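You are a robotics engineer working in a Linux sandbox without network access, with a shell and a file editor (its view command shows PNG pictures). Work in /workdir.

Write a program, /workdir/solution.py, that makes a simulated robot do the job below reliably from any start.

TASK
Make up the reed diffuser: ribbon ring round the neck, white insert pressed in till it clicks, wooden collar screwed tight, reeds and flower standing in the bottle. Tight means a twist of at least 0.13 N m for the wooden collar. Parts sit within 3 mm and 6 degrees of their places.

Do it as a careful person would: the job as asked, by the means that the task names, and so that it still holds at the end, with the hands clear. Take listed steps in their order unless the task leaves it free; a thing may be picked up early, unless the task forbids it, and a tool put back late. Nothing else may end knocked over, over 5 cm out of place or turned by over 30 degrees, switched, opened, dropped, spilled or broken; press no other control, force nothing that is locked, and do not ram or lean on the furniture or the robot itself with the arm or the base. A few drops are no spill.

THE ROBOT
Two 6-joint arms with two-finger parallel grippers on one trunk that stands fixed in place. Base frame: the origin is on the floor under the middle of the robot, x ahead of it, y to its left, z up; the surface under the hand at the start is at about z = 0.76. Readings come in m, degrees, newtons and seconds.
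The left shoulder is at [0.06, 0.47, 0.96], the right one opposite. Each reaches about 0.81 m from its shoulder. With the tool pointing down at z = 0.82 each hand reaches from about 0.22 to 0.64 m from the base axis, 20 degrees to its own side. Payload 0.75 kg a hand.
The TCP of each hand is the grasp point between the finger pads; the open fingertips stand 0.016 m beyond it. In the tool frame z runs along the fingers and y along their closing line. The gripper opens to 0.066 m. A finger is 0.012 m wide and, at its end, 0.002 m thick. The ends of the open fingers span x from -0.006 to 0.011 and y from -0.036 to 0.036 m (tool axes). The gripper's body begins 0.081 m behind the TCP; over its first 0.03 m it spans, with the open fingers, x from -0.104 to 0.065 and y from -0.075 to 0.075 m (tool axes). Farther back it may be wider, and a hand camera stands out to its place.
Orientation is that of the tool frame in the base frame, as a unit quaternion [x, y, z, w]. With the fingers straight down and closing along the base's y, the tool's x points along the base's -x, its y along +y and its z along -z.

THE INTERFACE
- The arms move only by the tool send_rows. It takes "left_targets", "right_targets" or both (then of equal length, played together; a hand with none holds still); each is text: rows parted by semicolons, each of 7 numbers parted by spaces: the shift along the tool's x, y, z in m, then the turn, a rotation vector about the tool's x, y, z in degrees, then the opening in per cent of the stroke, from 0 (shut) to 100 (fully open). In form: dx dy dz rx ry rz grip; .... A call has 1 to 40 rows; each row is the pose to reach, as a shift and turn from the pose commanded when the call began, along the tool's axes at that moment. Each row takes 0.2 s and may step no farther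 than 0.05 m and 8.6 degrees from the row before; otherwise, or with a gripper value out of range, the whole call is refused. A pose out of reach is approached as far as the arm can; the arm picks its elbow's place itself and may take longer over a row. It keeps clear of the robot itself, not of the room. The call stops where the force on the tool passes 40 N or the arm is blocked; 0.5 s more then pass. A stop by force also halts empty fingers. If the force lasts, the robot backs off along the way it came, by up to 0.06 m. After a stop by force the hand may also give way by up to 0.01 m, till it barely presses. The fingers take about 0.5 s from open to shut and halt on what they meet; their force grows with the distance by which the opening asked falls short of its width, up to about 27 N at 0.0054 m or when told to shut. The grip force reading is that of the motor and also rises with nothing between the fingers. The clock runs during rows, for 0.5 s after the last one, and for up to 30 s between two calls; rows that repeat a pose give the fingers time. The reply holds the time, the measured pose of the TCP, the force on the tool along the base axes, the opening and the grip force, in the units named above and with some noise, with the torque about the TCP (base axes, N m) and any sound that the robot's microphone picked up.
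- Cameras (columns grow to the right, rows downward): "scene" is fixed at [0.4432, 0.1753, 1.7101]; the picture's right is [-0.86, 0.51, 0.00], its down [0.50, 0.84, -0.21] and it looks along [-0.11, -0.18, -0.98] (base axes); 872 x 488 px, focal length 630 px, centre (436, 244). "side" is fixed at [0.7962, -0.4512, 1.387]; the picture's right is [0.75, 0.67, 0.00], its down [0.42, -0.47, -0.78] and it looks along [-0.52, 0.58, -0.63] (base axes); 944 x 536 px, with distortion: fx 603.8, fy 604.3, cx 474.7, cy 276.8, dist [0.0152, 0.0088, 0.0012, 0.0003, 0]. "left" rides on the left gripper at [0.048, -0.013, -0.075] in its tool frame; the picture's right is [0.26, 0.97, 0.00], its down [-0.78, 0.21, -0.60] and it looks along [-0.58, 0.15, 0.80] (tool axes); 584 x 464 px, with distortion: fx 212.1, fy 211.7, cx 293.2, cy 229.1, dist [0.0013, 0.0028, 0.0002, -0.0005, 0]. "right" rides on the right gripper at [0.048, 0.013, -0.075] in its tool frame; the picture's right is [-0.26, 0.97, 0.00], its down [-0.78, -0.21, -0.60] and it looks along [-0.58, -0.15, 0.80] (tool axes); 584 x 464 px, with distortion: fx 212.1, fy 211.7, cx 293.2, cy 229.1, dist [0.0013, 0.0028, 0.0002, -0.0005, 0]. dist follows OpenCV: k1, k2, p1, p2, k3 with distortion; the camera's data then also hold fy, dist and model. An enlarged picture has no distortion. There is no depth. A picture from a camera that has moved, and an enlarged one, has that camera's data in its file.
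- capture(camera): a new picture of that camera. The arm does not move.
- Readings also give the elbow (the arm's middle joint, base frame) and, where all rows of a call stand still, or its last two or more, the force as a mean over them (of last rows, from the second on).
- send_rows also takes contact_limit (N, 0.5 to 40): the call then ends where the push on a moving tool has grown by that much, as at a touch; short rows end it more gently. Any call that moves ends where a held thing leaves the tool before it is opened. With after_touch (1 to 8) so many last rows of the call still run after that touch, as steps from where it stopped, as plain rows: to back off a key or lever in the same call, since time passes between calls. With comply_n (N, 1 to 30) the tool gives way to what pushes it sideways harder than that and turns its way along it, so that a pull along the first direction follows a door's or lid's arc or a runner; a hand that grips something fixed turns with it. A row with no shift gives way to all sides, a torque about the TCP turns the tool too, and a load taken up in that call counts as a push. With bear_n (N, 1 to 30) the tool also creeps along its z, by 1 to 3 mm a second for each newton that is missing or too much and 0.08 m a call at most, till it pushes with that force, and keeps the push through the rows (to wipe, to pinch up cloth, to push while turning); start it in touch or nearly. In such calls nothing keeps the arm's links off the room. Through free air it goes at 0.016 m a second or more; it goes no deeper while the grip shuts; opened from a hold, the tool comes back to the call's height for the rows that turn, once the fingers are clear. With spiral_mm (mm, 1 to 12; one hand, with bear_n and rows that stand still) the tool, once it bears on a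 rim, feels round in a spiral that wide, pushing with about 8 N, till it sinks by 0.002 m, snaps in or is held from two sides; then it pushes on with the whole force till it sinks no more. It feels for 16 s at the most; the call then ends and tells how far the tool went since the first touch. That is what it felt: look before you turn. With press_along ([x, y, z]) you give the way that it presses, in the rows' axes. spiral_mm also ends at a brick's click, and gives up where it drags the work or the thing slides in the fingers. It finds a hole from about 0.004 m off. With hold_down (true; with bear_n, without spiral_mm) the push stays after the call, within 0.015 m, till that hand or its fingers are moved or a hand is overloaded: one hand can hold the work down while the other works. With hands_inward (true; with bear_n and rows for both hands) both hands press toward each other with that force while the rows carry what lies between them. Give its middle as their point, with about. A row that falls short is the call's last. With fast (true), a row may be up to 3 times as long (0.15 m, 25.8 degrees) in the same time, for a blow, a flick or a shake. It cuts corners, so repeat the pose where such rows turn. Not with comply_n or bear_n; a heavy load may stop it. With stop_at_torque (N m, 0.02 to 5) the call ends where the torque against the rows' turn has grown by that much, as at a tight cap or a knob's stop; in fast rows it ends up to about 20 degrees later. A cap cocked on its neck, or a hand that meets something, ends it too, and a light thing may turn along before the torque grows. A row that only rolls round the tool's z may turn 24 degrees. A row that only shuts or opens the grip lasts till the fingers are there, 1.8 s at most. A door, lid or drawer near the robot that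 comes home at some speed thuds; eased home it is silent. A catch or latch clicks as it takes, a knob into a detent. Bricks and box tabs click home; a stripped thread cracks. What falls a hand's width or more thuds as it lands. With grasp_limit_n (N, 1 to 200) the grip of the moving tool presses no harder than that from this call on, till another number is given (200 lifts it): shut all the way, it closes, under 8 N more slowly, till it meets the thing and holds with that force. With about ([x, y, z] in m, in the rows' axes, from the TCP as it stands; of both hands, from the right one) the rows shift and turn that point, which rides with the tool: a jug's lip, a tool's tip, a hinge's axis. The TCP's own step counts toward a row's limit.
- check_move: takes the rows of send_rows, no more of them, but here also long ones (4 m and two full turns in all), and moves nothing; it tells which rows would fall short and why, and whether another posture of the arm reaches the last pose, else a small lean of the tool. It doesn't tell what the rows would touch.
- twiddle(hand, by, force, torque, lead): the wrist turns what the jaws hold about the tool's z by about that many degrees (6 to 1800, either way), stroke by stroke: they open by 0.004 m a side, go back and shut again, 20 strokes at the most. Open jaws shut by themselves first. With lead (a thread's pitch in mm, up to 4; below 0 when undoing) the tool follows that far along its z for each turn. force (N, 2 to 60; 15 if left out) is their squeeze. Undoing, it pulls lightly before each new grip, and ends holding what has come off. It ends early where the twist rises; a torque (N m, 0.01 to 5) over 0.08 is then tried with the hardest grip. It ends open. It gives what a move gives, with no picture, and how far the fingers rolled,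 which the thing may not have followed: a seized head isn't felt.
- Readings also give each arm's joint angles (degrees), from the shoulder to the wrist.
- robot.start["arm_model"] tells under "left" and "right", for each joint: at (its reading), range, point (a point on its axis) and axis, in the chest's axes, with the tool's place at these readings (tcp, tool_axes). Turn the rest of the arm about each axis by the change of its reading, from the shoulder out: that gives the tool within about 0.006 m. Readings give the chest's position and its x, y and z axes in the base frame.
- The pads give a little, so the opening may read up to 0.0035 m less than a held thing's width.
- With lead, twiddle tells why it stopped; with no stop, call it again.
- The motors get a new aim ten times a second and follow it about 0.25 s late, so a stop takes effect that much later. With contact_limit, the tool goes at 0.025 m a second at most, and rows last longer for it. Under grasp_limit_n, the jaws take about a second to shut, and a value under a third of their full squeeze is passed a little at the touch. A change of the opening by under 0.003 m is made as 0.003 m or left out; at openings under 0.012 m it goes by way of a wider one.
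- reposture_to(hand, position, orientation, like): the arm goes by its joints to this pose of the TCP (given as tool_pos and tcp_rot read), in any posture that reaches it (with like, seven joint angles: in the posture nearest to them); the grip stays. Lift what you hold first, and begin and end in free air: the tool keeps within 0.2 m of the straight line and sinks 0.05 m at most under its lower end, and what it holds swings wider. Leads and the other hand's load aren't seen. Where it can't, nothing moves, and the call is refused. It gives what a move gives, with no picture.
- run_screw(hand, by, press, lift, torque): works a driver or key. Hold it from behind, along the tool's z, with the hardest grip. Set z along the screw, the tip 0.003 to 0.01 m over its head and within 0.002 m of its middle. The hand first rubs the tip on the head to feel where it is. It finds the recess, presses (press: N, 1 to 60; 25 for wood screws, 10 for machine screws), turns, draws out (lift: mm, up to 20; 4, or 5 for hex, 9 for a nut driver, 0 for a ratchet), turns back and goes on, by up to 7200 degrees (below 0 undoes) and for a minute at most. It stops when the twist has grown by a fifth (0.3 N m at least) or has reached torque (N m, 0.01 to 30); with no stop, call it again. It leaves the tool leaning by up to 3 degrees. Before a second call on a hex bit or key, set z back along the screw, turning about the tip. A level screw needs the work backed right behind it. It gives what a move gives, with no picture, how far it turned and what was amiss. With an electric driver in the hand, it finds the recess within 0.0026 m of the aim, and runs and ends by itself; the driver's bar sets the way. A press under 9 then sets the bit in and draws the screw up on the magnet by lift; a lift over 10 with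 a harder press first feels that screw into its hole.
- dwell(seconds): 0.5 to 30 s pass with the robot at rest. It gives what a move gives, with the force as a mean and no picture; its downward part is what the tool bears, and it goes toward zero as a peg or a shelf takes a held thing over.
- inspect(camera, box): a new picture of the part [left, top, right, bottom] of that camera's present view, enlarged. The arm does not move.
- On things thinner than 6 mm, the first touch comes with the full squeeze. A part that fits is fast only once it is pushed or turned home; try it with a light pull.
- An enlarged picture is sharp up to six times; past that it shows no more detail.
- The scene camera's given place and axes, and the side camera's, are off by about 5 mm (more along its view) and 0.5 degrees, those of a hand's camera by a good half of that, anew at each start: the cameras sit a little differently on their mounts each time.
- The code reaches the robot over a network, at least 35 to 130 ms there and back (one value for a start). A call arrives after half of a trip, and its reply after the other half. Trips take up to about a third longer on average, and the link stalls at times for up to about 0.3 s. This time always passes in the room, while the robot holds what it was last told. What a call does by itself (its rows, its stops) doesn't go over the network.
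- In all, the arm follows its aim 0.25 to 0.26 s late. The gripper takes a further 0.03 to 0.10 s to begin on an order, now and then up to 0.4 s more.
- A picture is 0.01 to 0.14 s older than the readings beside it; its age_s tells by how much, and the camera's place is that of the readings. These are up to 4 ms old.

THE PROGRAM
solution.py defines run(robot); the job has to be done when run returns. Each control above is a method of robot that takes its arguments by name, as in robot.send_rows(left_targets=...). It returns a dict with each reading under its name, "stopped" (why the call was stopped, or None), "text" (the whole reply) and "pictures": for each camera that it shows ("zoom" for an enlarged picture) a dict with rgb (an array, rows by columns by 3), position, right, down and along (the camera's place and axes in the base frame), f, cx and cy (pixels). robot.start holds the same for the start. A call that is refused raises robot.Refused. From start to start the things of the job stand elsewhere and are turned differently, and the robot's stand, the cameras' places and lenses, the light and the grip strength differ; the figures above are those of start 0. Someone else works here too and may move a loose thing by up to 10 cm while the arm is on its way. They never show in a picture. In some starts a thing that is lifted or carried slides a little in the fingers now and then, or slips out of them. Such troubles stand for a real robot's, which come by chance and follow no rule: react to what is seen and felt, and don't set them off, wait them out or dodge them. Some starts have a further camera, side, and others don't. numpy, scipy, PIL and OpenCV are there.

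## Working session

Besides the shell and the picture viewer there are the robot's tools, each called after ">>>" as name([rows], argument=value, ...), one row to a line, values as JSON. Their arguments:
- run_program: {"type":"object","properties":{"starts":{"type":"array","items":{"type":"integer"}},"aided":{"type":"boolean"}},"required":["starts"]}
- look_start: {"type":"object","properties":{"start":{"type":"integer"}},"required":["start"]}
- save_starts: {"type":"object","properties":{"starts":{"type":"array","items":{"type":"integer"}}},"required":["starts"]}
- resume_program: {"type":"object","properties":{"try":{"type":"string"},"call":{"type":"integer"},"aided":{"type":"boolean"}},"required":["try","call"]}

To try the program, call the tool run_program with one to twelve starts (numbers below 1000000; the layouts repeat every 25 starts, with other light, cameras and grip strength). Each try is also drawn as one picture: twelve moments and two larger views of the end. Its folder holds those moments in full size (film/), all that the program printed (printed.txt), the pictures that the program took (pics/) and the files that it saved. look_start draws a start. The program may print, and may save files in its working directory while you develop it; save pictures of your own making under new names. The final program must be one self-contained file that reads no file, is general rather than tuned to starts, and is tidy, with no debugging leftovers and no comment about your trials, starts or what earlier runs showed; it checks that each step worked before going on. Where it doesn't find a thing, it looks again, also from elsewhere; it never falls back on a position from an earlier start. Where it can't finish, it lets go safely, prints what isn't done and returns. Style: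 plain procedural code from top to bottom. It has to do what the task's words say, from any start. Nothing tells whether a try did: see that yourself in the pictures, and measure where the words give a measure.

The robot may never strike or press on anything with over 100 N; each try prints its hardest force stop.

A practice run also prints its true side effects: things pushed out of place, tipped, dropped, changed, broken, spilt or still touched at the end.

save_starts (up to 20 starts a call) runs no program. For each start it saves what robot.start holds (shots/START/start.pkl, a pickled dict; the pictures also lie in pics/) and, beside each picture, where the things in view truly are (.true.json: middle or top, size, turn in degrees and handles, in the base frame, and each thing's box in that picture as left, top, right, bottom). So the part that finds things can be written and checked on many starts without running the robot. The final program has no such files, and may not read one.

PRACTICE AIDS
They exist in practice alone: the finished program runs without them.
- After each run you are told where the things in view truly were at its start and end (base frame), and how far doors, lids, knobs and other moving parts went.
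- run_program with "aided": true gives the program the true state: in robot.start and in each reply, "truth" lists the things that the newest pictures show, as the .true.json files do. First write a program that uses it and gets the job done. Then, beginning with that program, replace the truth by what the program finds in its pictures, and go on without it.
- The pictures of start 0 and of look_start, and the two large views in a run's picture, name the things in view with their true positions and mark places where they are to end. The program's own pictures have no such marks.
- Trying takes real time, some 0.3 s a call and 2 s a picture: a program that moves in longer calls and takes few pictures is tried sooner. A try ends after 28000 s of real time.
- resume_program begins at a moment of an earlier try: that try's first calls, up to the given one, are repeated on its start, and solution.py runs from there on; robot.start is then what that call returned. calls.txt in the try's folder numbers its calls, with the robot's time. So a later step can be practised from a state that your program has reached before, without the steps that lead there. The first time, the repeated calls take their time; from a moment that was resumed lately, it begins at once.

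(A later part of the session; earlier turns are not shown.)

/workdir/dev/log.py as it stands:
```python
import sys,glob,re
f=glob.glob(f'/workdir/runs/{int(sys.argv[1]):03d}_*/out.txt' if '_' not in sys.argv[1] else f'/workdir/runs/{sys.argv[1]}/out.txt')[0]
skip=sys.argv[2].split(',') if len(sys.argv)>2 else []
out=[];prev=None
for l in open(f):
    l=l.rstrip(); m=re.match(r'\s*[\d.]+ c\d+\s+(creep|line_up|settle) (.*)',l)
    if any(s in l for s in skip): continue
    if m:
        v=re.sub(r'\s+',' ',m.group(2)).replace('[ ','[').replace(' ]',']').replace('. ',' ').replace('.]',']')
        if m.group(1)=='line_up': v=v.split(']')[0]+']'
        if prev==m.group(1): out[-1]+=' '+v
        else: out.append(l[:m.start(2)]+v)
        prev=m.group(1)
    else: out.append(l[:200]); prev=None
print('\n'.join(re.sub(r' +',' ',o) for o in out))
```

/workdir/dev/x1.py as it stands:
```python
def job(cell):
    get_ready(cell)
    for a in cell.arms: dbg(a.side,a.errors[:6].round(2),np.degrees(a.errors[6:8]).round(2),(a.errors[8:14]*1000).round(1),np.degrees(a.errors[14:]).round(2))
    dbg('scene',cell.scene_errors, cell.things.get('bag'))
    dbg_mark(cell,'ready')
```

```bash
cd /workdir; ls; wc -l src/*; cat build.sh; cat dev/logs.sh; ls runs | tail -12
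```

```text
build.sh
camerr.py
dev
mont.py
old
pics
runs
shots
solution.py
src
start0
summ.py
v
    82 src/p1_base.py
   321 src/p2_vision.py
    95 src/p2b_sticks.py
   335 src/p3_arm.py
   144 src/p4_plan.py
   305 src/p5_map.py
   332 src/p6_parts.py
   130 src/p7_insert.py
   173 src/p8_collar.py
   226 src/p9a_sticks.py
   128 src/p9b_job.py
  2271 total
#!/bin/bash
# build.sh            -> full debug build;  build.sh x1 [cell.pkl] -> experiment dev/x1.py (optionally resumed from a saved cell); build.sh final
cd /workdir
if [ "$1" = final ]; then cat src/p*.py | grep -v '#DBG' > solution.py; exit; fi
cat src/p*.py dev/dbg.py > solution.py
if [ -n "$1" ] && [ "$1" != - ]; then cat dev/$1.py >> solution.py; fi
python - "$2" >> solution.py <<'PY'
import sys,base64,zlib,pickle,re
f=sys.argv[1]
if f:
    c=pickle.load(open(f,'rb'))
    import numpy as np
    for p in c.cameras.values(): p['rgb']=np.zeros_like(p['rgb'])
    print('_CELL=%r'%base64.b64encode(zlib.compress(pickle.dumps(c)))); print('_ST.calls=%s'%re.findall(r'_(\d+)\.pkl',f)[0])
else: print('_CELL=None')
print('''
def run(robot):
    import base64,zlib,traceback
    robot=dbg_wrap(robot)
    if _CELL: cell=_pk.loads(zlib.decompress(base64.b64decode(_CELL))); cell.robot=robot
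    else: cell=make_cell(robot)
    try: job(cell)
    except Exception: dbg(traceback.format_exc()); print(traceback.format_exc()[-300:])
    dbg_end()''')
PY
#!/bin/bash
# logs.sh RUN "starts" skip [tail]
for s in $2; do echo "== $s"; python /workdir/dev/log.py $1_start$s travel,MARK,calib,survey,STEP,$3 | sed -E 's/^ *[0-9.]+ (c[0-9]+)/\1/; s/ -?0\]/]/g' | tail -${4:-1000}; done
055_start2
055_start4
055_start7
056_start1
057_start10
057_start2
057_start4
057_start7
058_start0
058_start4
058_start7
058_start8
```

```bash
cd /workdir; cat src/p1_base.py src/p2_vision.py
```

```text
"""Make up the reed diffuser: ribbon ring, insert, collar, reeds and flower.

The scene camera maps the table, the hand cameras calibrate the arms and measure every
grasp and every fit, and each step is checked in pictures before the next one begins.
Lengths are in metres, angles in degrees, all in the base frame unless a name says otherwise.
"""
from types import SimpleNamespace as Record

import cv2
import numpy as np
from scipy.ndimage import gaussian_filter1d
from scipy.optimize import least_squares
from scipy.spatial.transform import Rotation

X, Y, Z = np.eye(3)
TABLE = 0.76

# Round parts as stacks of cylinders (radius, bottom, top), and the radii of their holes.
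SHOULDER, MOUTH = 0.092, 0.118
STACK = {
    "ring": [(0.020, 0.0, 0.009)],
    "insert": [(0.0096, 0.0, 0.0004), (0.01003, 0.0004, 0.0105), (0.0126, 0.0105, 0.0109),
               (0.01296, 0.0109, 0.0122), (0.0125, 0.0122, 0.0127)],
    "collar": [(0.0195, 0.0, 0.024)],
    "bottle": [(0.0236, 0.001, 0.045), (0.024, 0.045, 0.089), (0.0215, 0.089, SHOULDER), (0.0128, SHOULDER, MOUTH)],
}
SEAT = {"ring": 0.0915, "insert": 0.1078, "collar": 0.104, "reeds": 0.0, "flower": 0.004}
HOLE = {"ring": 0.0144, "insert": 0.007, "collar": 0.009}
BOW = np.array([[x, y, 0.0045] for x in np.arange(-0.018, 0.019, 0.003) for y in (-0.023, -0.025)])
BLOCK = np.array([0.110, 0.090, 0.034])
REED_HOLES = [np.array([x, y, 0.0]) for x in (-0.038, 0.038) for y in (-0.026, 0.026)]
REED, STEM, HEAD, STICK_RADIUS = 0.190, 0.200, 0.036, 0.002


# ---------------------------------------------------------------- geometry

def norm(v):
    return np.linalg.norm(v, axis=-1)


def unit(v):
    return v / np.maximum(norm(v), 1e-12)[..., None]


def angle_between(a, b):
    return np.degrees(np.arccos(np.clip(np.sum(unit(a) * unit(b), axis=-1), -1, 1)))


def turn(axis, degrees):
    """Rotation matrices about the x, y or z axis (0, 1, 2), one for each angle."""
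    a = np.radians(degrees)
    i, j = (axis + 1) % 3, (axis + 2) % 3
    m = np.zeros(np.shape(a) + (3, 3))
    m[..., axis, axis] = 1
    m[..., i, i] = m[..., j, j] = np.cos(a)
    m[..., j, i] = np.sin(a)
    m[..., i, j] = -m[..., j, i]
    return m


def spin(vector):
    """Rotation matrix of a rotation vector in radians."""
    return Rotation.from_rotvec(vector).as_matrix()


def swing(a, b):
    """The smallest rotation that takes direction a to direction b."""
    return spin(unit(np.cross(a, b)) * np.radians(angle_between(a, b)))


def heading(v):
    return np.degrees(np.arctan2(v[..., 1], v[..., 0]))


def circle(radius, z, count=72):
    a = np.linspace(0, 2 * np.pi, count, endpoint=False)
    return np.stack([radius * np.cos(a), radius * np.sin(a), np.full(count, z)], axis=1)


def line(a, b, count):
    return a + np.linspace(0, 1, count)[:, None] * (b - a)


# ---------------------------------------------------------------- pictures

# Colour channels, on pictures scaled so that the cloth is (1, 1, 1).
LIGHT, GREEN, PINK, YELLOW = np.array([[1 / 3, 1 / 3, 1 / 3], [0, 1, 0], [1, -2, 1], [0.5, 0.5, -1]])


def make_view(picture, eye, axes, white=None):
    """A distortion-free picture, balanced on the cloth, with the camera's place and axes."""
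    rgb = picture["rgb"].astype(np.float32)
    focal = np.array([picture["f"], picture.get("fy", picture["f"])])
    centre = np.array([picture["cx"], picture["cy"]]) - 0.5
    if "dist" in picture:
        matrix = np.array([[focal[0], 0, centre[0]], [0, focal[1], centre[1]], [0, 0, 1]])
        rgb = cv2.undistort(rgb, matrix, np.asarray(picture["dist"], float))
    if white is None:
        pixels = rgb[::3, ::3].reshape(-1, 3)
        blue = pixels[:, 2]
        white = np.median(pixels[blue >= 0.7 * np.percentile(blue, 95)], axis=0)
    return Record(image=rgb / white.astype(np.float32), white=white, eye=eye, axes=axes,
                  focal=focal, centre=centre, size=np.array(rgb.shape[1::-1]))


def project(view, points):
    local = (points - view.eye) @ view.axes
    return local[..., :2] / np.maximum(local[..., 2:], 1e-4) * view.focal + view.centre


def ray(view, pixels):
    flat = (pixels - view.centre) / view.focal
    return unit(np.concatenate([flat, np.ones_like(flat[..., :1])], axis=-1) @ view.axes.T)


def in_view(view, pixels, border=2):
    return np.all((pixels >= border) & (pixels <= view.size - 1 - border), axis=-1)


def behind(eye, points, screens):
    """Whether beads lie between the eye and each point."""
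    sight, centres = points - eye, screens[:, :3] - eye
    depth = unit(sight) @ centres.T
    hit = (norm(centres) ** 2 - depth ** 2 < screens[:, 3] ** 2) & (depth > 0) & (depth < norm(sight)[:, None] + 0.002)
    return hit.any(axis=1)


def sample(image, pixels, outside=0.0):
    """Picture values at an array of pixels of any shape."""
    shape = pixels.shape[:-1]
    grid = np.clip(pixels, -1e4, 1e4).astype(np.float32).reshape(shape[0], -1, 2)
    values = cv2.remap(image, grid, None, cv2.INTER_LINEAR, borderValue=(outside,) * 3)
    return values.reshape(shape + image.shape[2:])


def ramp(value, low, high):
    return np.clip((value - low) / (high - low), 0, 1).astype(np.float32)


def colour_masks(image):
    """How much each pixel looks like each material, from 0 to 1."""
    log = np.log(np.maximum(image, 0) + 0.03)
    red, yellow = log[..., 0] - log[..., 1], log[..., 1] - log[..., 2]
    light = image.mean(axis=-1)
    lit = ramp(light, 0.10, 0.16)
    return Record(
        light=light,
        ribbon=ramp(red - yellow, 1.0, 1.5) * lit,
        liquid=ramp(red - yellow, 0.25, 0.4) * ramp(red - yellow, 1.5, 1.1) * ramp(yellow, 0.12, 0.04) * lit,
        pine=ramp(yellow, 0.10, 0.2) * ramp(light, 0.42, 0.55) * ramp(red - yellow, 0.1, 0.0),
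        tan=ramp(yellow, 0.07, 0.16) * ramp(light, 0.42, 0.55) * ramp(red - yellow, 0.15, 0.05),
        cream=ramp(yellow, 0.02, 0.05) * ramp(yellow, 0.2, 0.14) * ramp(light, 0.6, 0.8),
        walnut=ramp(red + yellow, 0.15, 0.3) * ramp(yellow, -0.02, 0.06) * ramp(light, 0.62, 0.5),
        cloth=ramp(np.hypot(red, yellow), 0.2, 0.12) * ramp(light, 0.4, 0.55),
        white=ramp(np.hypot(red, yellow), 0.16, 0.1) * ramp(light, 0.6, 0.9),
        dark=ramp(light, 0.65, 0.4))


# ---------------------------------------------------------------- finding things roughly

GRID = 0.0015


def table_grid(low=(0.12, -0.48), high=(0.72, 0.48)):
    x, y = np.meshgrid(np.arange(low[0], high[0], GRID), np.arange(low[1], high[1], GRID), indexing="ij")
    return np.stack([x, y, np.zeros_like(x)], axis=-1)


def level_masks(view, grid, z):
    """The colour masks of a view, laid out on the level plane at height z."""
    return colour_masks(sample(view.image, project(view, grid + z * Z), outside=0.0))


def kernel_points(reach):
    steps = np.arange(-round(reach / GRID), round(reach / GRID) + 1) * GRID
    return np.stack(np.meshgrid(steps, steps, indexing="ij"), axis=-1)


def mean_under(mask, kernel):
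    kernel = kernel.astype(np.float32)
    return cv2.filter2D(mask, -1, kernel / kernel.sum(), borderType=cv2.BORDER_CONSTANT)


def band(mask, inner, outer):
    """Mean of a mask over the annulus round each place."""
    radius = norm(kernel_points(outer))
    return mean_under(mask, (radius >= inner) & (radius <= outer))


def peaks(score, least, count):
    """Indices of the best separate maxima of a score map."""
    score, found = score.copy(), []
    while len(found) < count and score.max() > least:
        i, j = np.unravel_index(np.argmax(score), score.shape)
        found.append((i, j))
        score[max(i - 12, 0):i + 13, max(j - 12, 0):j + 13] = -1
    return found


def spot(view, name, grid, base=TABLE):
    """Likely poses of a thing that stands on the plane at height base, best first."""
    yaw = np.zeros(grid.shape[:2])
    if name == "ring":
        m = level_masks(view, grid, base + 0.005).ribbon
        score = band(m, 0.015, 0.0195) - band(m, 0, 0.008) - band(m, 0.028, 0.034)
    elif name == "insert":
        m = level_masks(view, grid, base + 0.013)
        rim = band(m.white, 0.008, 0.012)
        hole = band(m.light, 0, 0.005) / np.maximum(band(m.light, 0.008, 0.012), 0.1)
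        score = rim ** 2 * ramp(hole, 0.9, 0.45) * (1 - band(m.dark, 0.017, 0.024))
    elif name == "collar":
        m = level_masks(view, grid, base + 0.024)
        score = band(m.pine, 0.011, 0.018) * band(m.dark, 0, 0.007) - band(m.pine, 0.032, 0.038)
    elif name == "bottle":
        masks = [level_masks(view, grid, base + z).liquid for z in (0.02, 0.04, 0.06)]
        score = np.mean([band(m, 0, 0.018) - band(m, 0.034, 0.044) for m in masks], axis=0)
    else:
        m = level_masks(view, grid, base + 0.8 * BLOCK[2])
        yaws, scores = np.arange(0, 180, 7.5), []
        for a in yaws:
            beyond = np.max(np.abs(kernel_points(0.095) @ turn(2, a)[:2, :2]) - BLOCK[:2] / 2, axis=-1)
            scores.append(mean_under(m.walnut, beyond < 0) * mean_under(m.cloth, (beyond > 0.004) & (beyond < 0.016)))
        score, yaw = np.max(scores, axis=0), yaws[np.argmax(scores, axis=0)]
    return [Record(name=name, place=grid[k] + base * Z, axes=turn(2, yaw[k]), score=float(score[k]))
            for k in peaks(score, 0.2, 3)]


# ---------------------------------------------------------------- fitting outlines

def crosses(eye, points, cylinders, reach):
    """Whether the sight lines to the points, up to reach times as far, pass through a cylinder."""
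    d = points - eye
    a, b = np.maximum(np.sum(d[:, :2] ** 2, axis=1), 1e-12), d[:, :2] @ eye[:2]
    dz = np.where(np.abs(d[:, 2]) < 1e-9, 1e-9, d[:, 2])
    hit = np.zeros(len(points), bool)
    for radius, bottom, top in cylinders:
        root = b * b - a * (eye[:2] @ eye[:2] - (radius - 3e-5) ** 2)
        half = np.sqrt(np.maximum(root, 0))
        t0, t1 = (bottom + 3e-5 - eye[2]) / dz, (top - 3e-5 - eye[2]) / dz
        enter = np.maximum((-b - half) / a, np.minimum(t0, t1))
        leave = np.minimum(np.minimum((half - b) / a, np.maximum(t0, t1)), reach)
        hit |= (root > 0) & (enter < leave) & (leave > 0)
    return hit


def contour(points, tangents, inward, channel, least, full, either=False):
    """Edge points that are higher in a colour channel on their inward side (or on either), by least to full."""
    rows = np.ones((len(points), 1))
    return np.hstack([points, rows * tangents, rows * inward, rows * channel, rows * least, rows * full, rows * either])


def round_edge(points, sign, *colour):
    out = unit(points * [1, 1, 0])
    return contour(points, np.cross(Z, out), -sign * out, *colour)


def silhouette(eye, cylinders, *colour):
    """The outline of a stack of cylinders against what lies behind it."""
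    parts = []
    for radius, bottom, top in cylinders:
        for z in (bottom, top):
            rim = circle(radius, z, 96)
            rim = rim[~crosses(eye, rim, cylinders, np.inf)]
            parts.append(round_edge(rim, 1, *colour))
        if norm(eye[:2]) > radius * 1.02:
            spread = np.degrees(np.arccos(radius / norm(eye[:2])))
            for side in (-1, 1):
                out = turn(2, heading(eye) + side * spread)[:, 0]
                count = max(int((top - bottom) / 0.002), 3)
                edge = line(radius * out + bottom * Z, radius * out + top * Z, count)[1:-1]
                parts.append(contour(edge[~crosses(eye, edge, cylinders, np.inf)], Z, -out, *colour))
    return np.vstack(parts)


def near_side(eye, rim, least=0.0):
    return rim[unit(rim[:, :2]) @ unit(eye[:2]) > least]


def through(eye, rim, z, radius):
    """The points of a rim whose sight lines pass inside the circle of that radius at height z."""
    t = (z - eye[2]) / (rim[:, 2:] - eye[2])
    return rim[norm((eye + t * (rim - eye))[:, :2]) < radius]


def outline(name, eye):
    """The edges of a thing that show from an eye, both in the thing's own frame."""
    if name == "block":
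        return block_outline(eye)
    stack, top = STACK[name], STACK[name][-1][2]
    if name == "bottle":
        edges = silhouette(eye, stack, -GREEN, 0.025, 0.10)
        return edges[(edges[:, 2] < SHOULDER + 1e-4) | (edges[:, 2] > MOUTH - 1e-4)]
    hole = HOLE[name]
    if name == "ring":
        upper, lower = circle(hole, top - 0.001), circle(hole, 0.001)
        inner = np.vstack([through(eye, upper, 0.001, hole), through(eye, lower, top - 0.001, hole)])
        return np.vstack([silhouette(eye, stack, PINK, 0.08, 0.14), round_edge(inner, -1, PINK, 0.08, 0.14)])
    if name == "collar":
        mouth = circle(hole, top - 0.0015)
        mouth = through(eye, mouth, top, hole + 0.0015)
        return np.vstack([silhouette(eye, stack, YELLOW, 0.04, 0.2), round_edge(mouth, -1, LIGHT, 0.1, 0.6, True)])
    mouth = near_side(eye, through(eye, circle(hole, top - 0.001), top, hole + 0.001), -0.2)
    return np.vstack([round_edge(circle(0.0128, top, 96), 1, LIGHT, 0.03, 0.6), round_edge(mouth, -1, LIGHT, 0.1, 0.8)])


def shaded_outline(name, eye):
    """The edges of the white insert in the shade of a hand, where it may be lighter or darker than what is behind."""
    colour, hole = (GREEN, 0.04, 0.25, True), HOLE[name]
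    upper, lower = circle(hole, 0.0117, 96), circle(hole, 0.0, 96)
    inner = np.vstack([through(eye, upper, 0.0, hole), through(eye, lower, 0.0117, hole)])
    return np.vstack([silhouette(eye, STACK[name], *colour), round_edge(inner, -1, *colour)])


def rim_outline(name, eye):
    """The bottle's body and the whole rim of its mouth, which shows from close by."""
    body = outline(name, eye)
    return np.vstack([body[body[:, 2] < SHOULDER + 1e-4], round_edge(circle(0.0128, MOUTH, 120), 1, GREEN, 0.03, 0.15, True)])


def block_outline(eye):
    half, middle, parts = BLOCK / 2, BLOCK[2] / 2 * Z, []
    for k in range(3):
        i, j = (k + 1) % 3, (k + 2) % 3
        for si in (-1, 1):
            for sj in (-1, 1):
                offset = si * half[i] * np.eye(3)[i] + sj * half[j] * np.eye(3)[j]
                facing = (eye - middle - offset)[[i, j]] * [si, sj] > 0
                if facing[0] != facing[1]:
                    extent = 0.92 * half[k] * np.eye(3)[k]
                    edge = line(middle + offset - extent, middle + offset + extent, int(BLOCK[k] / 0.003))
                    parts.append(contour(edge, np.eye(3)[k], -unit(offset), -LIGHT, 0.12, 1.0))
    return np.vstack(parts)


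def find_edges(view, points, tangents, inward, colours, reach, coarse):
    """Look across each contour point for its edge: normals, offsets in pixels, and which were found."""
    pixels = project(view, points)
    tangent = unit(project(view, points + 1e-4 * tangents) - pixels)
    normal = tangent[:, ::-1] * [1, -1]
    normal *= np.sign(np.sum(normal * (project(view, points + 1e-4 * inward) - pixels), axis=1))[:, None]
    steps = np.arange(-reach - 4, reach + 4.01, 0.5)
    strip = pixels[:, None, None] + steps[:, None, None] * normal[:, None, None] \
        + np.array([-1.0, 0, 1])[:, None] * tangent[:, None, None]
    rgb = sample(view.image, strip).mean(axis=2)
    value = np.einsum("nsc,nc->ns", rgb, colours[:, :3])
    least, full, either = colours[:, 3], colours[:, 4:5], colours[:, 5:] > 0
    if coarse:
        value = np.where(either, value, np.minimum(value, value.min(axis=1, keepdims=True) + 1.5 * full))
    slope = gaussian_filter1d(value, 1.8, axis=1, order=1) * 6
    slope = np.where(either, np.abs(slope), slope)
    crest = (slope >= np.roll(slope, 1, axis=1)) & (slope >= np.roll(slope, -1, axis=1)) & (np.abs(steps) <= reach)
    merit = crest * np.minimum(slope, full) * np.exp(-0.5 * (steps / reach) ** 2)
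    best, rows = np.clip(np.argmax(merit, axis=1), 7, len(steps) - 8), np.arange(len(points))
    a, b, c = slope[rows, best - 1], slope[rows, best], slope[rows, best + 1]
    offset = steps[best] + 0.25 * np.clip((c - a) / np.maximum(2 * b - a - c, 1e-9), -1, 1)
    light = rgb.mean(axis=2)
    black = (light < 0.33) & (np.ptp(rgb, axis=2) < 0.08)
    brighter = colours[:, :3].sum(axis=1)
    hidden = np.where(brighter < -0.5, light[rows, best - 7] < 0.45,
                      black[rows, best - 7] & (brighter < 0.5) | black[rows, best + 7] & (colours[:, 0] > 0))
    usable = in_view(view, pixels, 5) & ~hidden
    return normal, offset, usable & crest[rows, best] & (b > 0.6 * least), usable


def fit(view, thing, reach=0.004, slack=(0.02, 0.02, 0.02), lean=5.0, edges_of=None, hidden=None):
    """Refine a thing's pose until its outline lies on the picture's edges.

    The pose may move by about slack and lean. The result tells which share of the visible
    outline was matched, and how sharply the picture fixes the pose.
    """
    place, axes = thing.place.copy(), thing.axes.copy()
    prior = np.diag(1 / np.r_[slack, np.radians([lean, lean, 10.0 if thing.name == "block" else 0.01])] ** 2)
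    result = Record(**{**vars(thing), "match": 0.0, "count": 0})
    for share in (1, 1, 0.6, 0.35, 0.2, 0, 0):
        edges = (edges_of or outline)(thing.name, (view.eye - place) @ axes)
        points = place + edges[:, :3] @ axes.T
        if hidden is not None:
            keep = ~hidden(points)
            edges, points = edges[keep], points[keep]
        if len(points) < 12:
            return result
        scale = view.focal[0] / np.median(norm(points - view.eye))
        width = max(round(share * reach * scale), 2)
        normal, offset, found, usable = find_edges(
            view, points, edges[:, 3:6] @ axes.T, edges[:, 6:9] @ axes.T, edges[:, 9:], width, share > 0.3)
        if found.sum() < 12:
            return result
        pixels = project(view, points)
        moves = [np.broadcast_to(e, points.shape) for e in np.eye(3)] + [np.cross(e, points - place) for e in axes.T]
        jacobian = np.stack([np.sum((project(view, points + 1e-5 * m) - pixels) * normal, axis=1) for m in moves], 1) / 1e-5
        gone = np.r_[place - thing.place, Rotation.from_matrix(thing.axes.T @ axes).as_rotvec()]
        step = np.zeros(6)
        for spread in np.array([1, 0.6, 0.4, 0.25, 0.25]) * max(width, 2.5):
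            weight = found / (1 + ((offset - jacobian @ step) / spread) ** 2) ** 2 / max(1.5, width / 2) ** 2
            sharp = jacobian.T @ (weight[:, None] * jacobian)
            step = np.linalg.solve(sharp + prior, jacobian.T @ (weight * offset) - prior @ gone)
        place, axes = place + step[:3], axes @ spin(step[3:])
    good = found & (np.abs(offset - jacobian @ step) < max(1.0, 0.00025 * scale))
    vars(result).update(place=place, axes=axes, match=good.sum() / max(usable.sum(), 0.5 * len(points)),
                        count=int(good.sum()), sharp=sharp)
    result.debug = (pixels, pixels + offset[:, None] * normal, good, usable, edges)  #DBG
    return result
```

```bash
cd /workdir; cat src/p2b_sticks.py src/p3_arm.py
```

```text
# ---------------------------------------------------------------- finding sticks

# A stick's frame has its origin at the tip that goes into the bottle, and its z along the stick.
BARE = {"reed": REED, "flower": STEM}
# Mixes of log colours in which a stick stands out: browner than its background, or else darker or lighter.
STANDS_OUT = {"reed": np.array([X - Z, -0.5 * LIGHT]), "flower": np.array([X - Z, 0.5 * LIGHT])}


def stick_at(name, tip, toward):
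    return Record(name=name, place=tip, axes=swing(Z, toward - tip))


def along(stick, lengths):
    return stick.place + np.asarray(lengths)[..., None] * stick.axes[:, 2]


def ridges(view, name, points, shifts):
    """How much it looks as if a stick ran through each point at each sideways shift, from 0 to 1."""
    across = unit(np.cross(points[-1] - points[0], points[0] - view.eye))
    offsets = shifts[:, None] + np.array([-0.0042, -0.0034, -0.0009, 0, 0.0009, 0.0034, 0.0042])
    pixels = project(view, points[:, None, None] + offsets[..., None] * across)
    value = np.log(sample(view.image, pixels) + 0.05) @ STANDS_OUT[name].T
    contrast = (value[:, :, 2:5].mean(axis=2) - np.maximum(value[:, :, :2].mean(axis=2), value[:, :, 5:].mean(axis=2))).max(axis=-1)
    return across, (0.8 * ramp(contrast, 0.035, 0.15) + 0.2 * ramp(contrast, 0.15, 1)) * in_view(view, pixels).all(axis=2)


def trace(view, name, a, b, reach_a, reach_b):
    """The stick that runs near the line from a to b: those ends shifted onto it, and which share of it shows."""
    step, points = 0.0005, line(a, b, 48)
    half = int(max(reach_a, reach_b) / step)
    across, response = ridges(view, name, points, np.arange(-half, half + 1) * step)
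    sides = sample(view.image, project(view, points[:, None] + np.outer([-0.012, -0.006, 0.006, 0.012], across))).mean(axis=2)
    shown = ~behind(view.eye, points, view.screens) & in_view(view, project(view, points))
    shown &= (np.median(sides, axis=1) > 0.25) | (name != "reed")
    ends = np.stack(np.meshgrid(*[np.arange(-int(r / step), int(r / step) + 1) for r in (reach_a, reach_b)]), -1).reshape(-1, 2)
    columns = np.rint(line(ends[:, 0], ends[:, 1], len(points))).astype(int) + half
    scores = np.take_along_axis(response, columns, axis=1)[shown].sum(axis=0) / max(shown.sum(), 16)
    best = ends[np.argmax(scores * (1 - 0.2 * np.abs(ends).mean(axis=1) / half))]
    weights = np.maximum(scores - 0.85 * scores[np.all(ends == best, axis=1)], 0) * (np.abs(ends - best).max(axis=1) < 6) + 1e-12
    shifts = weights @ ends / weights.sum() * step
    dbg_trace(view, a, b, a + shifts[0] * across, b + shifts[1] * across, scores.max())  #DBG
    return Record(a=a + shifts[0] * across, b=b + shifts[1] * across, match=float(scores[np.all(ends == best, axis=1)][0]))


def end_shift(view, stick, length, reach):
    """How far along a stick the end of its bare part lies beyond a length."""
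    shifts = np.arange(-reach - 0.012, reach + 0.0121, 0.001)
    profile = ridges(view, stick.name, along(stick, length + shifts), np.array([-0.0007, 0, 0.0007]))[1].max(axis=1)
    return shifts[12 + np.argmax(np.convolve(profile, np.sign(np.arange(-12, 13)), "valid"))]


def at_height(view, point, z):
    return view.eye + (point - view.eye) * (z - view.eye[2]) / np.minimum(point[..., 2:] - view.eye[2], -1e-3)


def spot_sticks(view, name, grid):
    """Likely poses of a stick that lies on the table, best first."""
    masks = level_masks(view, grid, TABLE + (0.010 if name == "flower" else 0.002))
    mask = masks.tan if name == "flower" else masks.dark * ramp(band(masks.cloth, 0.005, 0.010), 0.3, 0.6)
    thin = cv2.GaussianBlur(cv2.morphologyEx(mask, cv2.MORPH_TOPHAT, np.ones((6, 6))), (0, 0), 0.8)
    size, found = int(np.hypot(*thin.shape)), []
    middle = (np.array(thin.shape[::-1]) - 1) / 2
    for degrees in range(180):
        back = turn(2, degrees)[:2, :2]
        warp = np.c_[back, middle - back @ [size / 2, size / 2]]
        score = cv2.blur(cv2.warpAffine(thin, warp, (size, size), flags=cv2.WARP_INVERSE_MAP | cv2.INTER_LINEAR),
                         (int(BARE[name] / GRID), 1), borderType=cv2.BORDER_CONSTANT)
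        _, best, _, where = cv2.minMaxLoc(score)
        found.append((best, grid[0, 0] + np.r_[(warp @ np.r_[where, 1])[::-1] * GRID, TABLE], np.r_[back[::-1, 0], 0]))
    sticks = []
    for score, centre, way in sorted(found, key=lambda each: -each[0]):
        if score > 0.15 and all(abs(way @ stick.axes[:, 2]) < 0.97 for stick in sticks):
            ends = centre + np.array([[-0.5], [0.5]]) * BARE[name] * way + 0.002 * Z
            if name == "flower":
                heads = [np.mean(colour_masks(sample(view.image, project(view, (
                    centre + side * (STEM + HEAD) / 2 * way + np.vstack([circle(r, 0.025, 24) for r in (0.005, 0.012)]))[None]))).cream)
                    for side in (-1, 1)]
                ends = ends[np.argsort(heads)] + [0 * Z, 0.017 * Z]
            sticks.append(stick_at(name, *ends))
    return sticks[:3]


def refit_stick(view, stick, reach):
    """Refine the pose of a stick that lies on the table; None if it isn't there."""
    length = BARE[stick.name]
    a, b = along(stick, [0, length])
    seen = trace(view, stick.name, a, b, 2 * reach, reach)
    if seen.match < 0.4:
        return None
    stick = stick_at(stick.name, at_height(view, seen.a, a[2]), at_height(view, seen.b, b[2]))
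    stick.place = at_height(view, seen.b, b[2]) - length * stick.axes[:, 2]
    stick.place = along(stick, end_shift(view, stick, length, reach))
    return stick


# ---------------------------------------------------------------- the arms

UPPER_ARM, FOREARM, HAND = np.array([0.0595, 0, 0.3]), 0.3, 0.1997
STROKE, FINGERTIP = 0.066, 0.016
# The joint ranges in use keep the elbow and the wrist away from their straight positions.
LOWEST, HIGHEST = np.array([-170, -80, 22, -170, 20, -170]), np.array([170, 68, 150, 170, 118, 170])
RAISE = np.array([0, -1.0, 0, 0, 0, 0])
# An arm's errors, by their usual size: joint offsets, lean and shift of its foot, shift and turn of its camera.
ARM_ERRORS = np.array([2.0, 1.2, 1.2, 3.0, 2.0, 2.5] + [0.008] * 2 + [0.003] * 3 + [0.0025] * 3 + [0.005] * 3)
NO_ERRORS = 0 * ARM_ERRORS


def make_arm(start, side):
    sign = 1 if side == "right" else -1
    arm = Record(side=side, mirror=np.array([sign, 1, 1, sign, 1, sign]), errors=NO_ERRORS.copy(),
                 shoulder=np.array([0.06, -0.47 * sign, 0.96]), grip=100.0, load=None, adrift=True)
    take_readings(arm, start)
    eye, axes = camera_frame(start["pictures"][side])
    arm.mount = (eye - arm.read_place) @ arm.read_axes, arm.read_axes.T @ axes
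    arm.aim = arm.joints
    return arm


def camera_frame(picture):
    axes = np.stack([picture["right"], picture["down"], picture["along"]], axis=1)
    return np.asarray(picture["position"]), Rotation.from_matrix(axes).as_matrix()


def take_readings(arm, reply):
    arm.joints = np.delete(reply[arm.side + "_joint angles"], 2)
    arm.read_place = np.array(reply[arm.side + "_tool_pos"])
    arm.read_axes = Rotation.from_quat(reply[arm.side + "_tcp_rot"]).as_matrix()
    arm.opening = reply[arm.side + "_opening"]
    arm.force = np.array(reply[arm.side + "_wrist_force"])


def links(arm, joints, errors=None):
    """Elbow, wrist, TCP and tool axes for joint readings, with the arm's known errors."""
    errors = arm.errors if errors is None else errors
    q = np.moveaxis((joints + errors[:6]) * arm.mirror, -1, 0)
    foot = spin([errors[6], errors[7], 0]) @ turn(2, q[0])
    fore = foot @ turn(1, q[1] + q[2])
    axes = fore @ turn(2, q[3]) @ turn(1, q[4]) @ turn(2, q[5])
    elbow = arm.shoulder + errors[8:11] + foot @ turn(1, q[1]) @ UPPER_ARM
    wrist = elbow + FOREARM * fore[..., 2]
    return elbow, wrist, wrist + HAND * axes[..., 2], axes


def joints_for(arm, place, axes):
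    """Joint readings that put the tool truly at these poses; nan where they are out of reach."""
    lean = spin([arm.errors[6], arm.errors[7], 0])
    wrist = (place - HAND * axes[..., 2] - arm.shoulder - arm.errors[8:11]) @ lean
    upper, crook = norm(UPPER_ARM), np.degrees(np.arctan2(UPPER_ARM[0], UPPER_ARM[2]))
    cosine = (norm(wrist) ** 2 - upper ** 2 - FOREARM ** 2) / (2 * upper * FOREARM)
    bend = np.arccos(np.where(np.abs(cosine) < 1, cosine, np.nan))
    rise = np.arctan2(norm(wrist[..., :2]), wrist[..., 2]) - np.arctan2(FOREARM * np.sin(bend), upper + FOREARM * cosine)
    q0, q1, q2 = heading(wrist), np.degrees(rise) - crook, np.degrees(bend) + crook
    m = np.swapaxes(lean @ turn(2, q0) @ turn(1, q1 + q2), -1, -2) @ axes
    hand = np.degrees([np.arctan2(m[..., 1, 2], m[..., 0, 2]), np.arccos(np.clip(m[..., 2, 2], -1, 1)),
                       np.arctan2(m[..., 2, 1], -m[..., 2, 0])])
    return np.stack([q0, q1, q2, *hand], axis=-1) * arm.mirror - arm.errors[:6]


def range_left(joints):
    """Degrees to the nearest end of a joint's range; below 0 where a posture can't be taken."""
    return np.nan_to_num(np.minimum(joints - LOWEST, HIGHEST - joints).min(axis=-1), nan=-99)


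def tool_axes(bearing, lean, roll=0.0):
    """Tool axes with the fingers down, then leaning toward a bearing; at roll 180 the camera is on top."""
    return turn(2, bearing) @ turn(1, 180 - np.asarray(lean, float)) @ turn(2, roll)


def true_frame(arm, joints, place, axes, errors):
    """Where a frame that rides on the tool truly is, when it reads as place and axes."""
    read_place, read_axes = links(arm, joints, NO_ERRORS)[2:]
    true_place, true_axes = links(arm, joints, errors)[2:]
    change = true_axes @ np.swapaxes(read_axes, -1, -2)
    return true_place + (change @ (place - read_place)[..., None])[..., 0], change @ axes


def tool_pose(arm):
    return true_frame(arm, arm.joints, arm.read_place, arm.read_axes, arm.errors)


def camera_on_tool(arm, place, axes, errors):
    return place + axes @ (arm.mount[0] + errors[11:14]), axes @ spin(errors[14:17]) @ arm.mount[1]


def exact_joints(arm):
    """The joint readings, refined by the finer reading of the tool's pose."""
    joints = joints_for(arm, *tool_pose(arm))
    return joints if np.all(np.abs(joints - arm.joints) < 1) else arm.joints


def carried(arm, pose=None):
    """The thing in a hand, in the base frame."""
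    place, axes = pose or tool_pose(arm)
    return Record(name=arm.load.name, place=place + axes @ arm.load.place, axes=axes @ arm.load.axes)


def hold(arm, thing):
    place, axes = tool_pose(arm)
    arm.load = Record(name=thing.name, place=(thing.place - place) @ axes, axes=axes.T @ thing.axes)


# ---------------------------------------------------------------- moving

def note_reply(cell, arm, reply):
    """Take a reply's readings. A stop leaves the commanded pose unknown."""
    for each in cell.arms:
        take_readings(each, reply)
    cell.clicked |= "snap" in reply["text"] or "click" in reply["text"]
    if reply["stopped"]:
        arm.aim, arm.adrift = arm.joints, True
    dbg_reply(cell, arm, reply)  #DBG
    return reply


def send(cell, arm, path, **options):
    """Play a list of joint postures, one for each row."""
    for first in range(0, len(path), 40):
        part = np.array(path[first:first + 40], float)
        origin, frame = links(arm, arm.aim, NO_ERRORS)[2:]
        places, axes = links(arm, part, NO_ERRORS)[2:]
        rows = np.c_[(places - origin) @ frame, Rotation.from_matrix(frame.T @ axes).as_rotvec(degrees=True),
                     np.full(len(part), arm.grip)]
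        text = ";".join(" ".join(f"{value:.6f}" for value in row) for row in rows)
        reply = cell.robot.send_rows(**{arm.side + "_targets": text}, **options)
        arm.aim = part[-1]
        if note_reply(cell, arm, reply)["stopped"]:
            break
    return reply


def paced(arm, corners, pace=1.0):
    """Rows along a joint path that ease in and out at each corner."""
    rows = []
    for a, b in zip(corners, corners[1:]):
        fine = line(a, b, 60)
        places, axes = links(arm, fine, NO_ERRORS)[2:]
        turns = np.degrees(Rotation.from_matrix(np.swapaxes(axes[:-1], 1, 2) @ axes[1:]).magnitude())
        effort = np.max([norm(np.diff(places, axis=0)) / 0.042, turns / 8, np.abs(np.diff(fine, axis=0)).max(1) / 10], 0)
        effort = np.r_[0, np.cumsum(effort + 1e-9)] / pace
        speeds = np.array([0.4])
        while speeds.sum() < effort[-1]:
            count = np.arange(1, len(speeds) + 2)
            speeds = np.minimum(1, 0.4 * np.minimum(count, count[::-1]))
        shares = np.interp(np.cumsum(speeds) / speeds.sum() * effort[-1], effort, np.linspace(0, 1, 60))
        rows += [a + share * (b - a) for share in shares]
    return rows


def follow(cell, arm, path, **options):
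    reply = send(cell, arm, path, **options)
    if reply["stopped"]:
        raise RuntimeError(f"the {arm.side} hand was {reply['stopped']}")


def shift_joints(cell, arm, change, pace=0.6):
    follow(cell, arm, paced(arm, [arm.aim, arm.aim + change], pace))


def straight(arm, shift, step):
    """The rows that shift the commanded pose along a straight line, as far as it is in reach."""
    place, axes = links(arm, arm.aim)[2:]
    path = joints_for(arm, line(place, place + shift, int(norm(shift) / step) + 2)[1:], axes)
    return path[np.cumprod(range_left(path) > -4, dtype=bool)]


def slide(cell, arm, shift, step=0.012):
    path = straight(arm, shift, step)
    if len(path):
        follow(cell, arm, path)


def anchor(cell, arm):
    """Give the arm an absolute command in free air, so that its commanded pose is known again."""
    place, axes = links(arm, arm.aim, NO_ERRORS)[2:]
    try:
        reply = cell.robot.reposture_to(hand=arm.side, position=place.tolist(), like=np.insert(arm.aim, 2, 0).tolist(),
                                        orientation=Rotation.from_matrix(axes).as_quat().tolist())
    except cell.robot.Refused:
        return
    arm.adrift = False
    note_reply(cell, arm, reply)


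def set_grip(cell, arm, width, force=200):
    arm.grip = float(np.clip(100 * width / STROKE, 0, 100))
    send(cell, arm, [arm.aim], grasp_limit_n=force)


def landing(arm, joints, point, height):
    """The posture in which the shoulder alone has brought a point of the tool to a height."""
    for _ in range(4):
        places, axes = links(arm, np.array([joints, joints + RAISE]))[2:]
        here, above = (places + axes @ point)[:, 2]
        joints = joints + RAISE * (height - here) / (above - here)
    return joints


def point_at(arm, joints, point):
    place, axes = links(arm, joints)[2:]
    return place + axes @ point


def point_now(arm, point):
    return point_at(arm, exact_joints(arm), point)


def stroke(cell, arm, change, moving):
    """Correct some joints by backing them off and bringing them in from the same side as always.

    Friction makes small moves erratic, but a stroke of a few degrees always ends equally short.
    """
    back = np.array([2.0, 2.5, 3.5, 2.0, 2.0, 2.0]) * moving
    heights = links(arm, arm.aim + np.eye(6))[2][:, 2] - links(arm, arm.aim)[2][2]
    back *= np.where(heights > 0.0005, 1, -1)
    goal = arm.aim + change
    out = paced(arm, [arm.aim, goal + back], 2.0 if np.abs(change).max() < 1 and moving[1] == 0 else 1.0)
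    follow(cell, arm, out + out[-1:] + ([goal + back / 2] if moving[:3].any() else []) + [goal])


def line_up(cell, arm, point, place, axes, tolerance, skew=1.5):
    """Set the joints so that lowering the shoulder alone brings the tool to axes and its point to place."""
    goal, hover = joints_for(arm, place - axes @ point, axes), point_now(arm, point)[2]
    if range_left(goal) < -6:
        raise RuntimeError(f"the {arm.side} hand can't reach far enough")
    for attempt in range(30):
        now = exact_joints(arm)
        joints = landing(arm, now, point, place[2])
        miss = place - point_at(arm, joints, point)
        twist = np.degrees(Rotation.from_matrix(axes @ links(arm, joints)[3].T).as_rotvec())
        askew = norm(twist * [1, 1, 0.3]) > skew * (1 + attempt / 10)
        dbg("   line_up", np.round(miss * 1000, 1), np.round(twist, 1))  #DBG
        if norm(miss) < tolerance * (1 + attempt / 30) and not askew:
            return
        if askew or norm(miss) > 0.004:
            moving = np.array([1, 0, 1, 1, 1, 1])
            after = now + (goal - joints) * moving
            if point_at(arm, after, point)[2] < hover - 0.002:
                after, moving[1] = landing(arm, after, point, hover), 1
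            stroke(cell, arm, after - now, moving)
        else:
            used = np.eye(6)[[1, 3, 4]]
            slopes = point_at(arm, joints + used, point) - point_at(arm, joints, point)
            change = np.linalg.solve(slopes @ slopes.T + 1e-7 * np.eye(3), slopes @ miss) @ used
            moving = np.array([0, 0, 0, 1, 1, 0])
            stroke(cell, arm, change * moving * (0.4 + 0.6 * ramp(norm(miss), 0.001, 0.003)), moving)
    raise RuntimeError(f"the {arm.side} hand doesn't settle")


def lower(cell, arm, point, height, slack=0.0015):
    """Lower a point of the tool to a height with the shoulder alone, which keeps it on a true arc.

    The shoulder sags below its aim by the same angle all the way, until something bears the hand;
    then it eases off. Gives by how much the point has stayed too high.
    """
    joints = exact_joints(arm)
    free = (joints - arm.aim)[1] - 1.5
    for _ in range(25):
        here = point_at(arm, joints, point)[2]
        if here < height + slack:
            break
        drop = max(0.9 * (here - height) - 0.005, min(0.7 * (here - height), 0.004), 0.0015)
        change = landing(arm, joints, point, here - drop) - joints
        shift_joints(cell, arm, change, 0.4)
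        before, joints = joints, exact_joints(arm)
        sag = (joints - arm.aim)[1]
        if (joints - before)[1] > 0.6 * change[1]:
            free = max(free, sag)
        if sag < free - 1.2:
            dbg("   borne", round(free, 2), round(sag, 2), round((point_at(arm, joints, point)[2] - height) * 1000, 1))  #DBG
            shift_joints(cell, arm, RAISE * (free - sag + 0.2))
            break
    return point_at(arm, joints, point)[2] - height


def sink(cell, arm, point, height):
    """Lower a point of the tool by its last millimetres, pressing with a few newtons at most on what it meets."""
    def trail():
        return point_now(arm, point)[2] - point_at(arm, arm.aim, point)[2]

    def shift_aim(rise):
        follow(cell, arm, [landing(arm, arm.aim, point, point_at(arm, arm.aim, point)[2] + rise)] * 2)

    free = trail()
    while point_now(arm, point)[2] > height + 0.0004 and trail() < free + 0.0035:
        shift_aim(-np.clip(0.5 * (point_now(arm, point)[2] - height), 0.0009, 0.0018))
        dbg("   creep", np.round((point_now(arm, point)[2] - height) * 1000, 1))  #DBG
    shift_aim(max(trail() - free, 0) + 0.001)


def swivel(cell, arm, point, place, tolerance=0.002):
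    """Bring a point of the tool toward a place with the waist alone, which leaves its height as it is."""
    way = unit(point_at(arm, arm.joints + np.eye(6)[0], point) - point_at(arm, arm.joints, point))
    for _ in range(4):
        miss = (place - point_now(arm, point)) @ way
        if abs(miss) < tolerance:
            break
        degrees = np.degrees(miss / norm((place - arm.shoulder)[:2]))
        follow(cell, arm, list(line(arm.aim, arm.aim + np.eye(6)[0] * degrees, 7)[1:]))


def wrist_turn(cell, arm, point, rotation, shift):
    """Turn the tool about one of its points and shift that sideways, with the waist and the wrist. Its height follows."""
    joints, used = exact_joints(arm), 0.1 * np.eye(6)[[0, 3, 4, 5]]
    moves = (point_at(arm, joints + used, point) - point_at(arm, joints, point))[:, :2]
    turns = Rotation.from_matrix(links(arm, joints + used)[3] @ links(arm, joints)[3].T).as_rotvec()
    weights = np.array([1, 1, 0.03, 0.03, 0.01])
    change = np.linalg.lstsq((np.c_[moves, turns] * weights).T, np.r_[shift[:2], rotation] * weights, rcond=None)[0] @ used
    follow(cell, arm, list(line(arm.aim, arm.aim + change, 6)[1:]))


def advance(cell, arm, point, place, axes):
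    """Bring a point of the tool straight to a place, in short steps that each make up for the last one's miss."""
    for stop in list(line(point_now(arm, point), place, 7)[1:]) + [place]:
        change = joints_for(arm, stop - axes @ point, axes) - exact_joints(arm)
        if not np.all(np.abs(change) < 15):
            raise RuntimeError(f"the {arm.side} hand can't reach far enough")
        follow(cell, arm, list(line(arm.aim, arm.aim + change, 3)[1:]))
        dbg("   advance", np.round((point_now(arm, point) - stop) * 1000, 1))  #DBG


def raised(arm, joints, height):
    """The posture in which the shoulder alone has lifted the TCP by a height."""
    return landing(arm, joints, 0 * Z, links(arm, joints)[2][2] + height)


def lift(cell, arm, height):
    joints = exact_joints(arm)
    shift_joints(cell, arm, raised(arm, joints, height + 0.015) - joints, 0.6)
```

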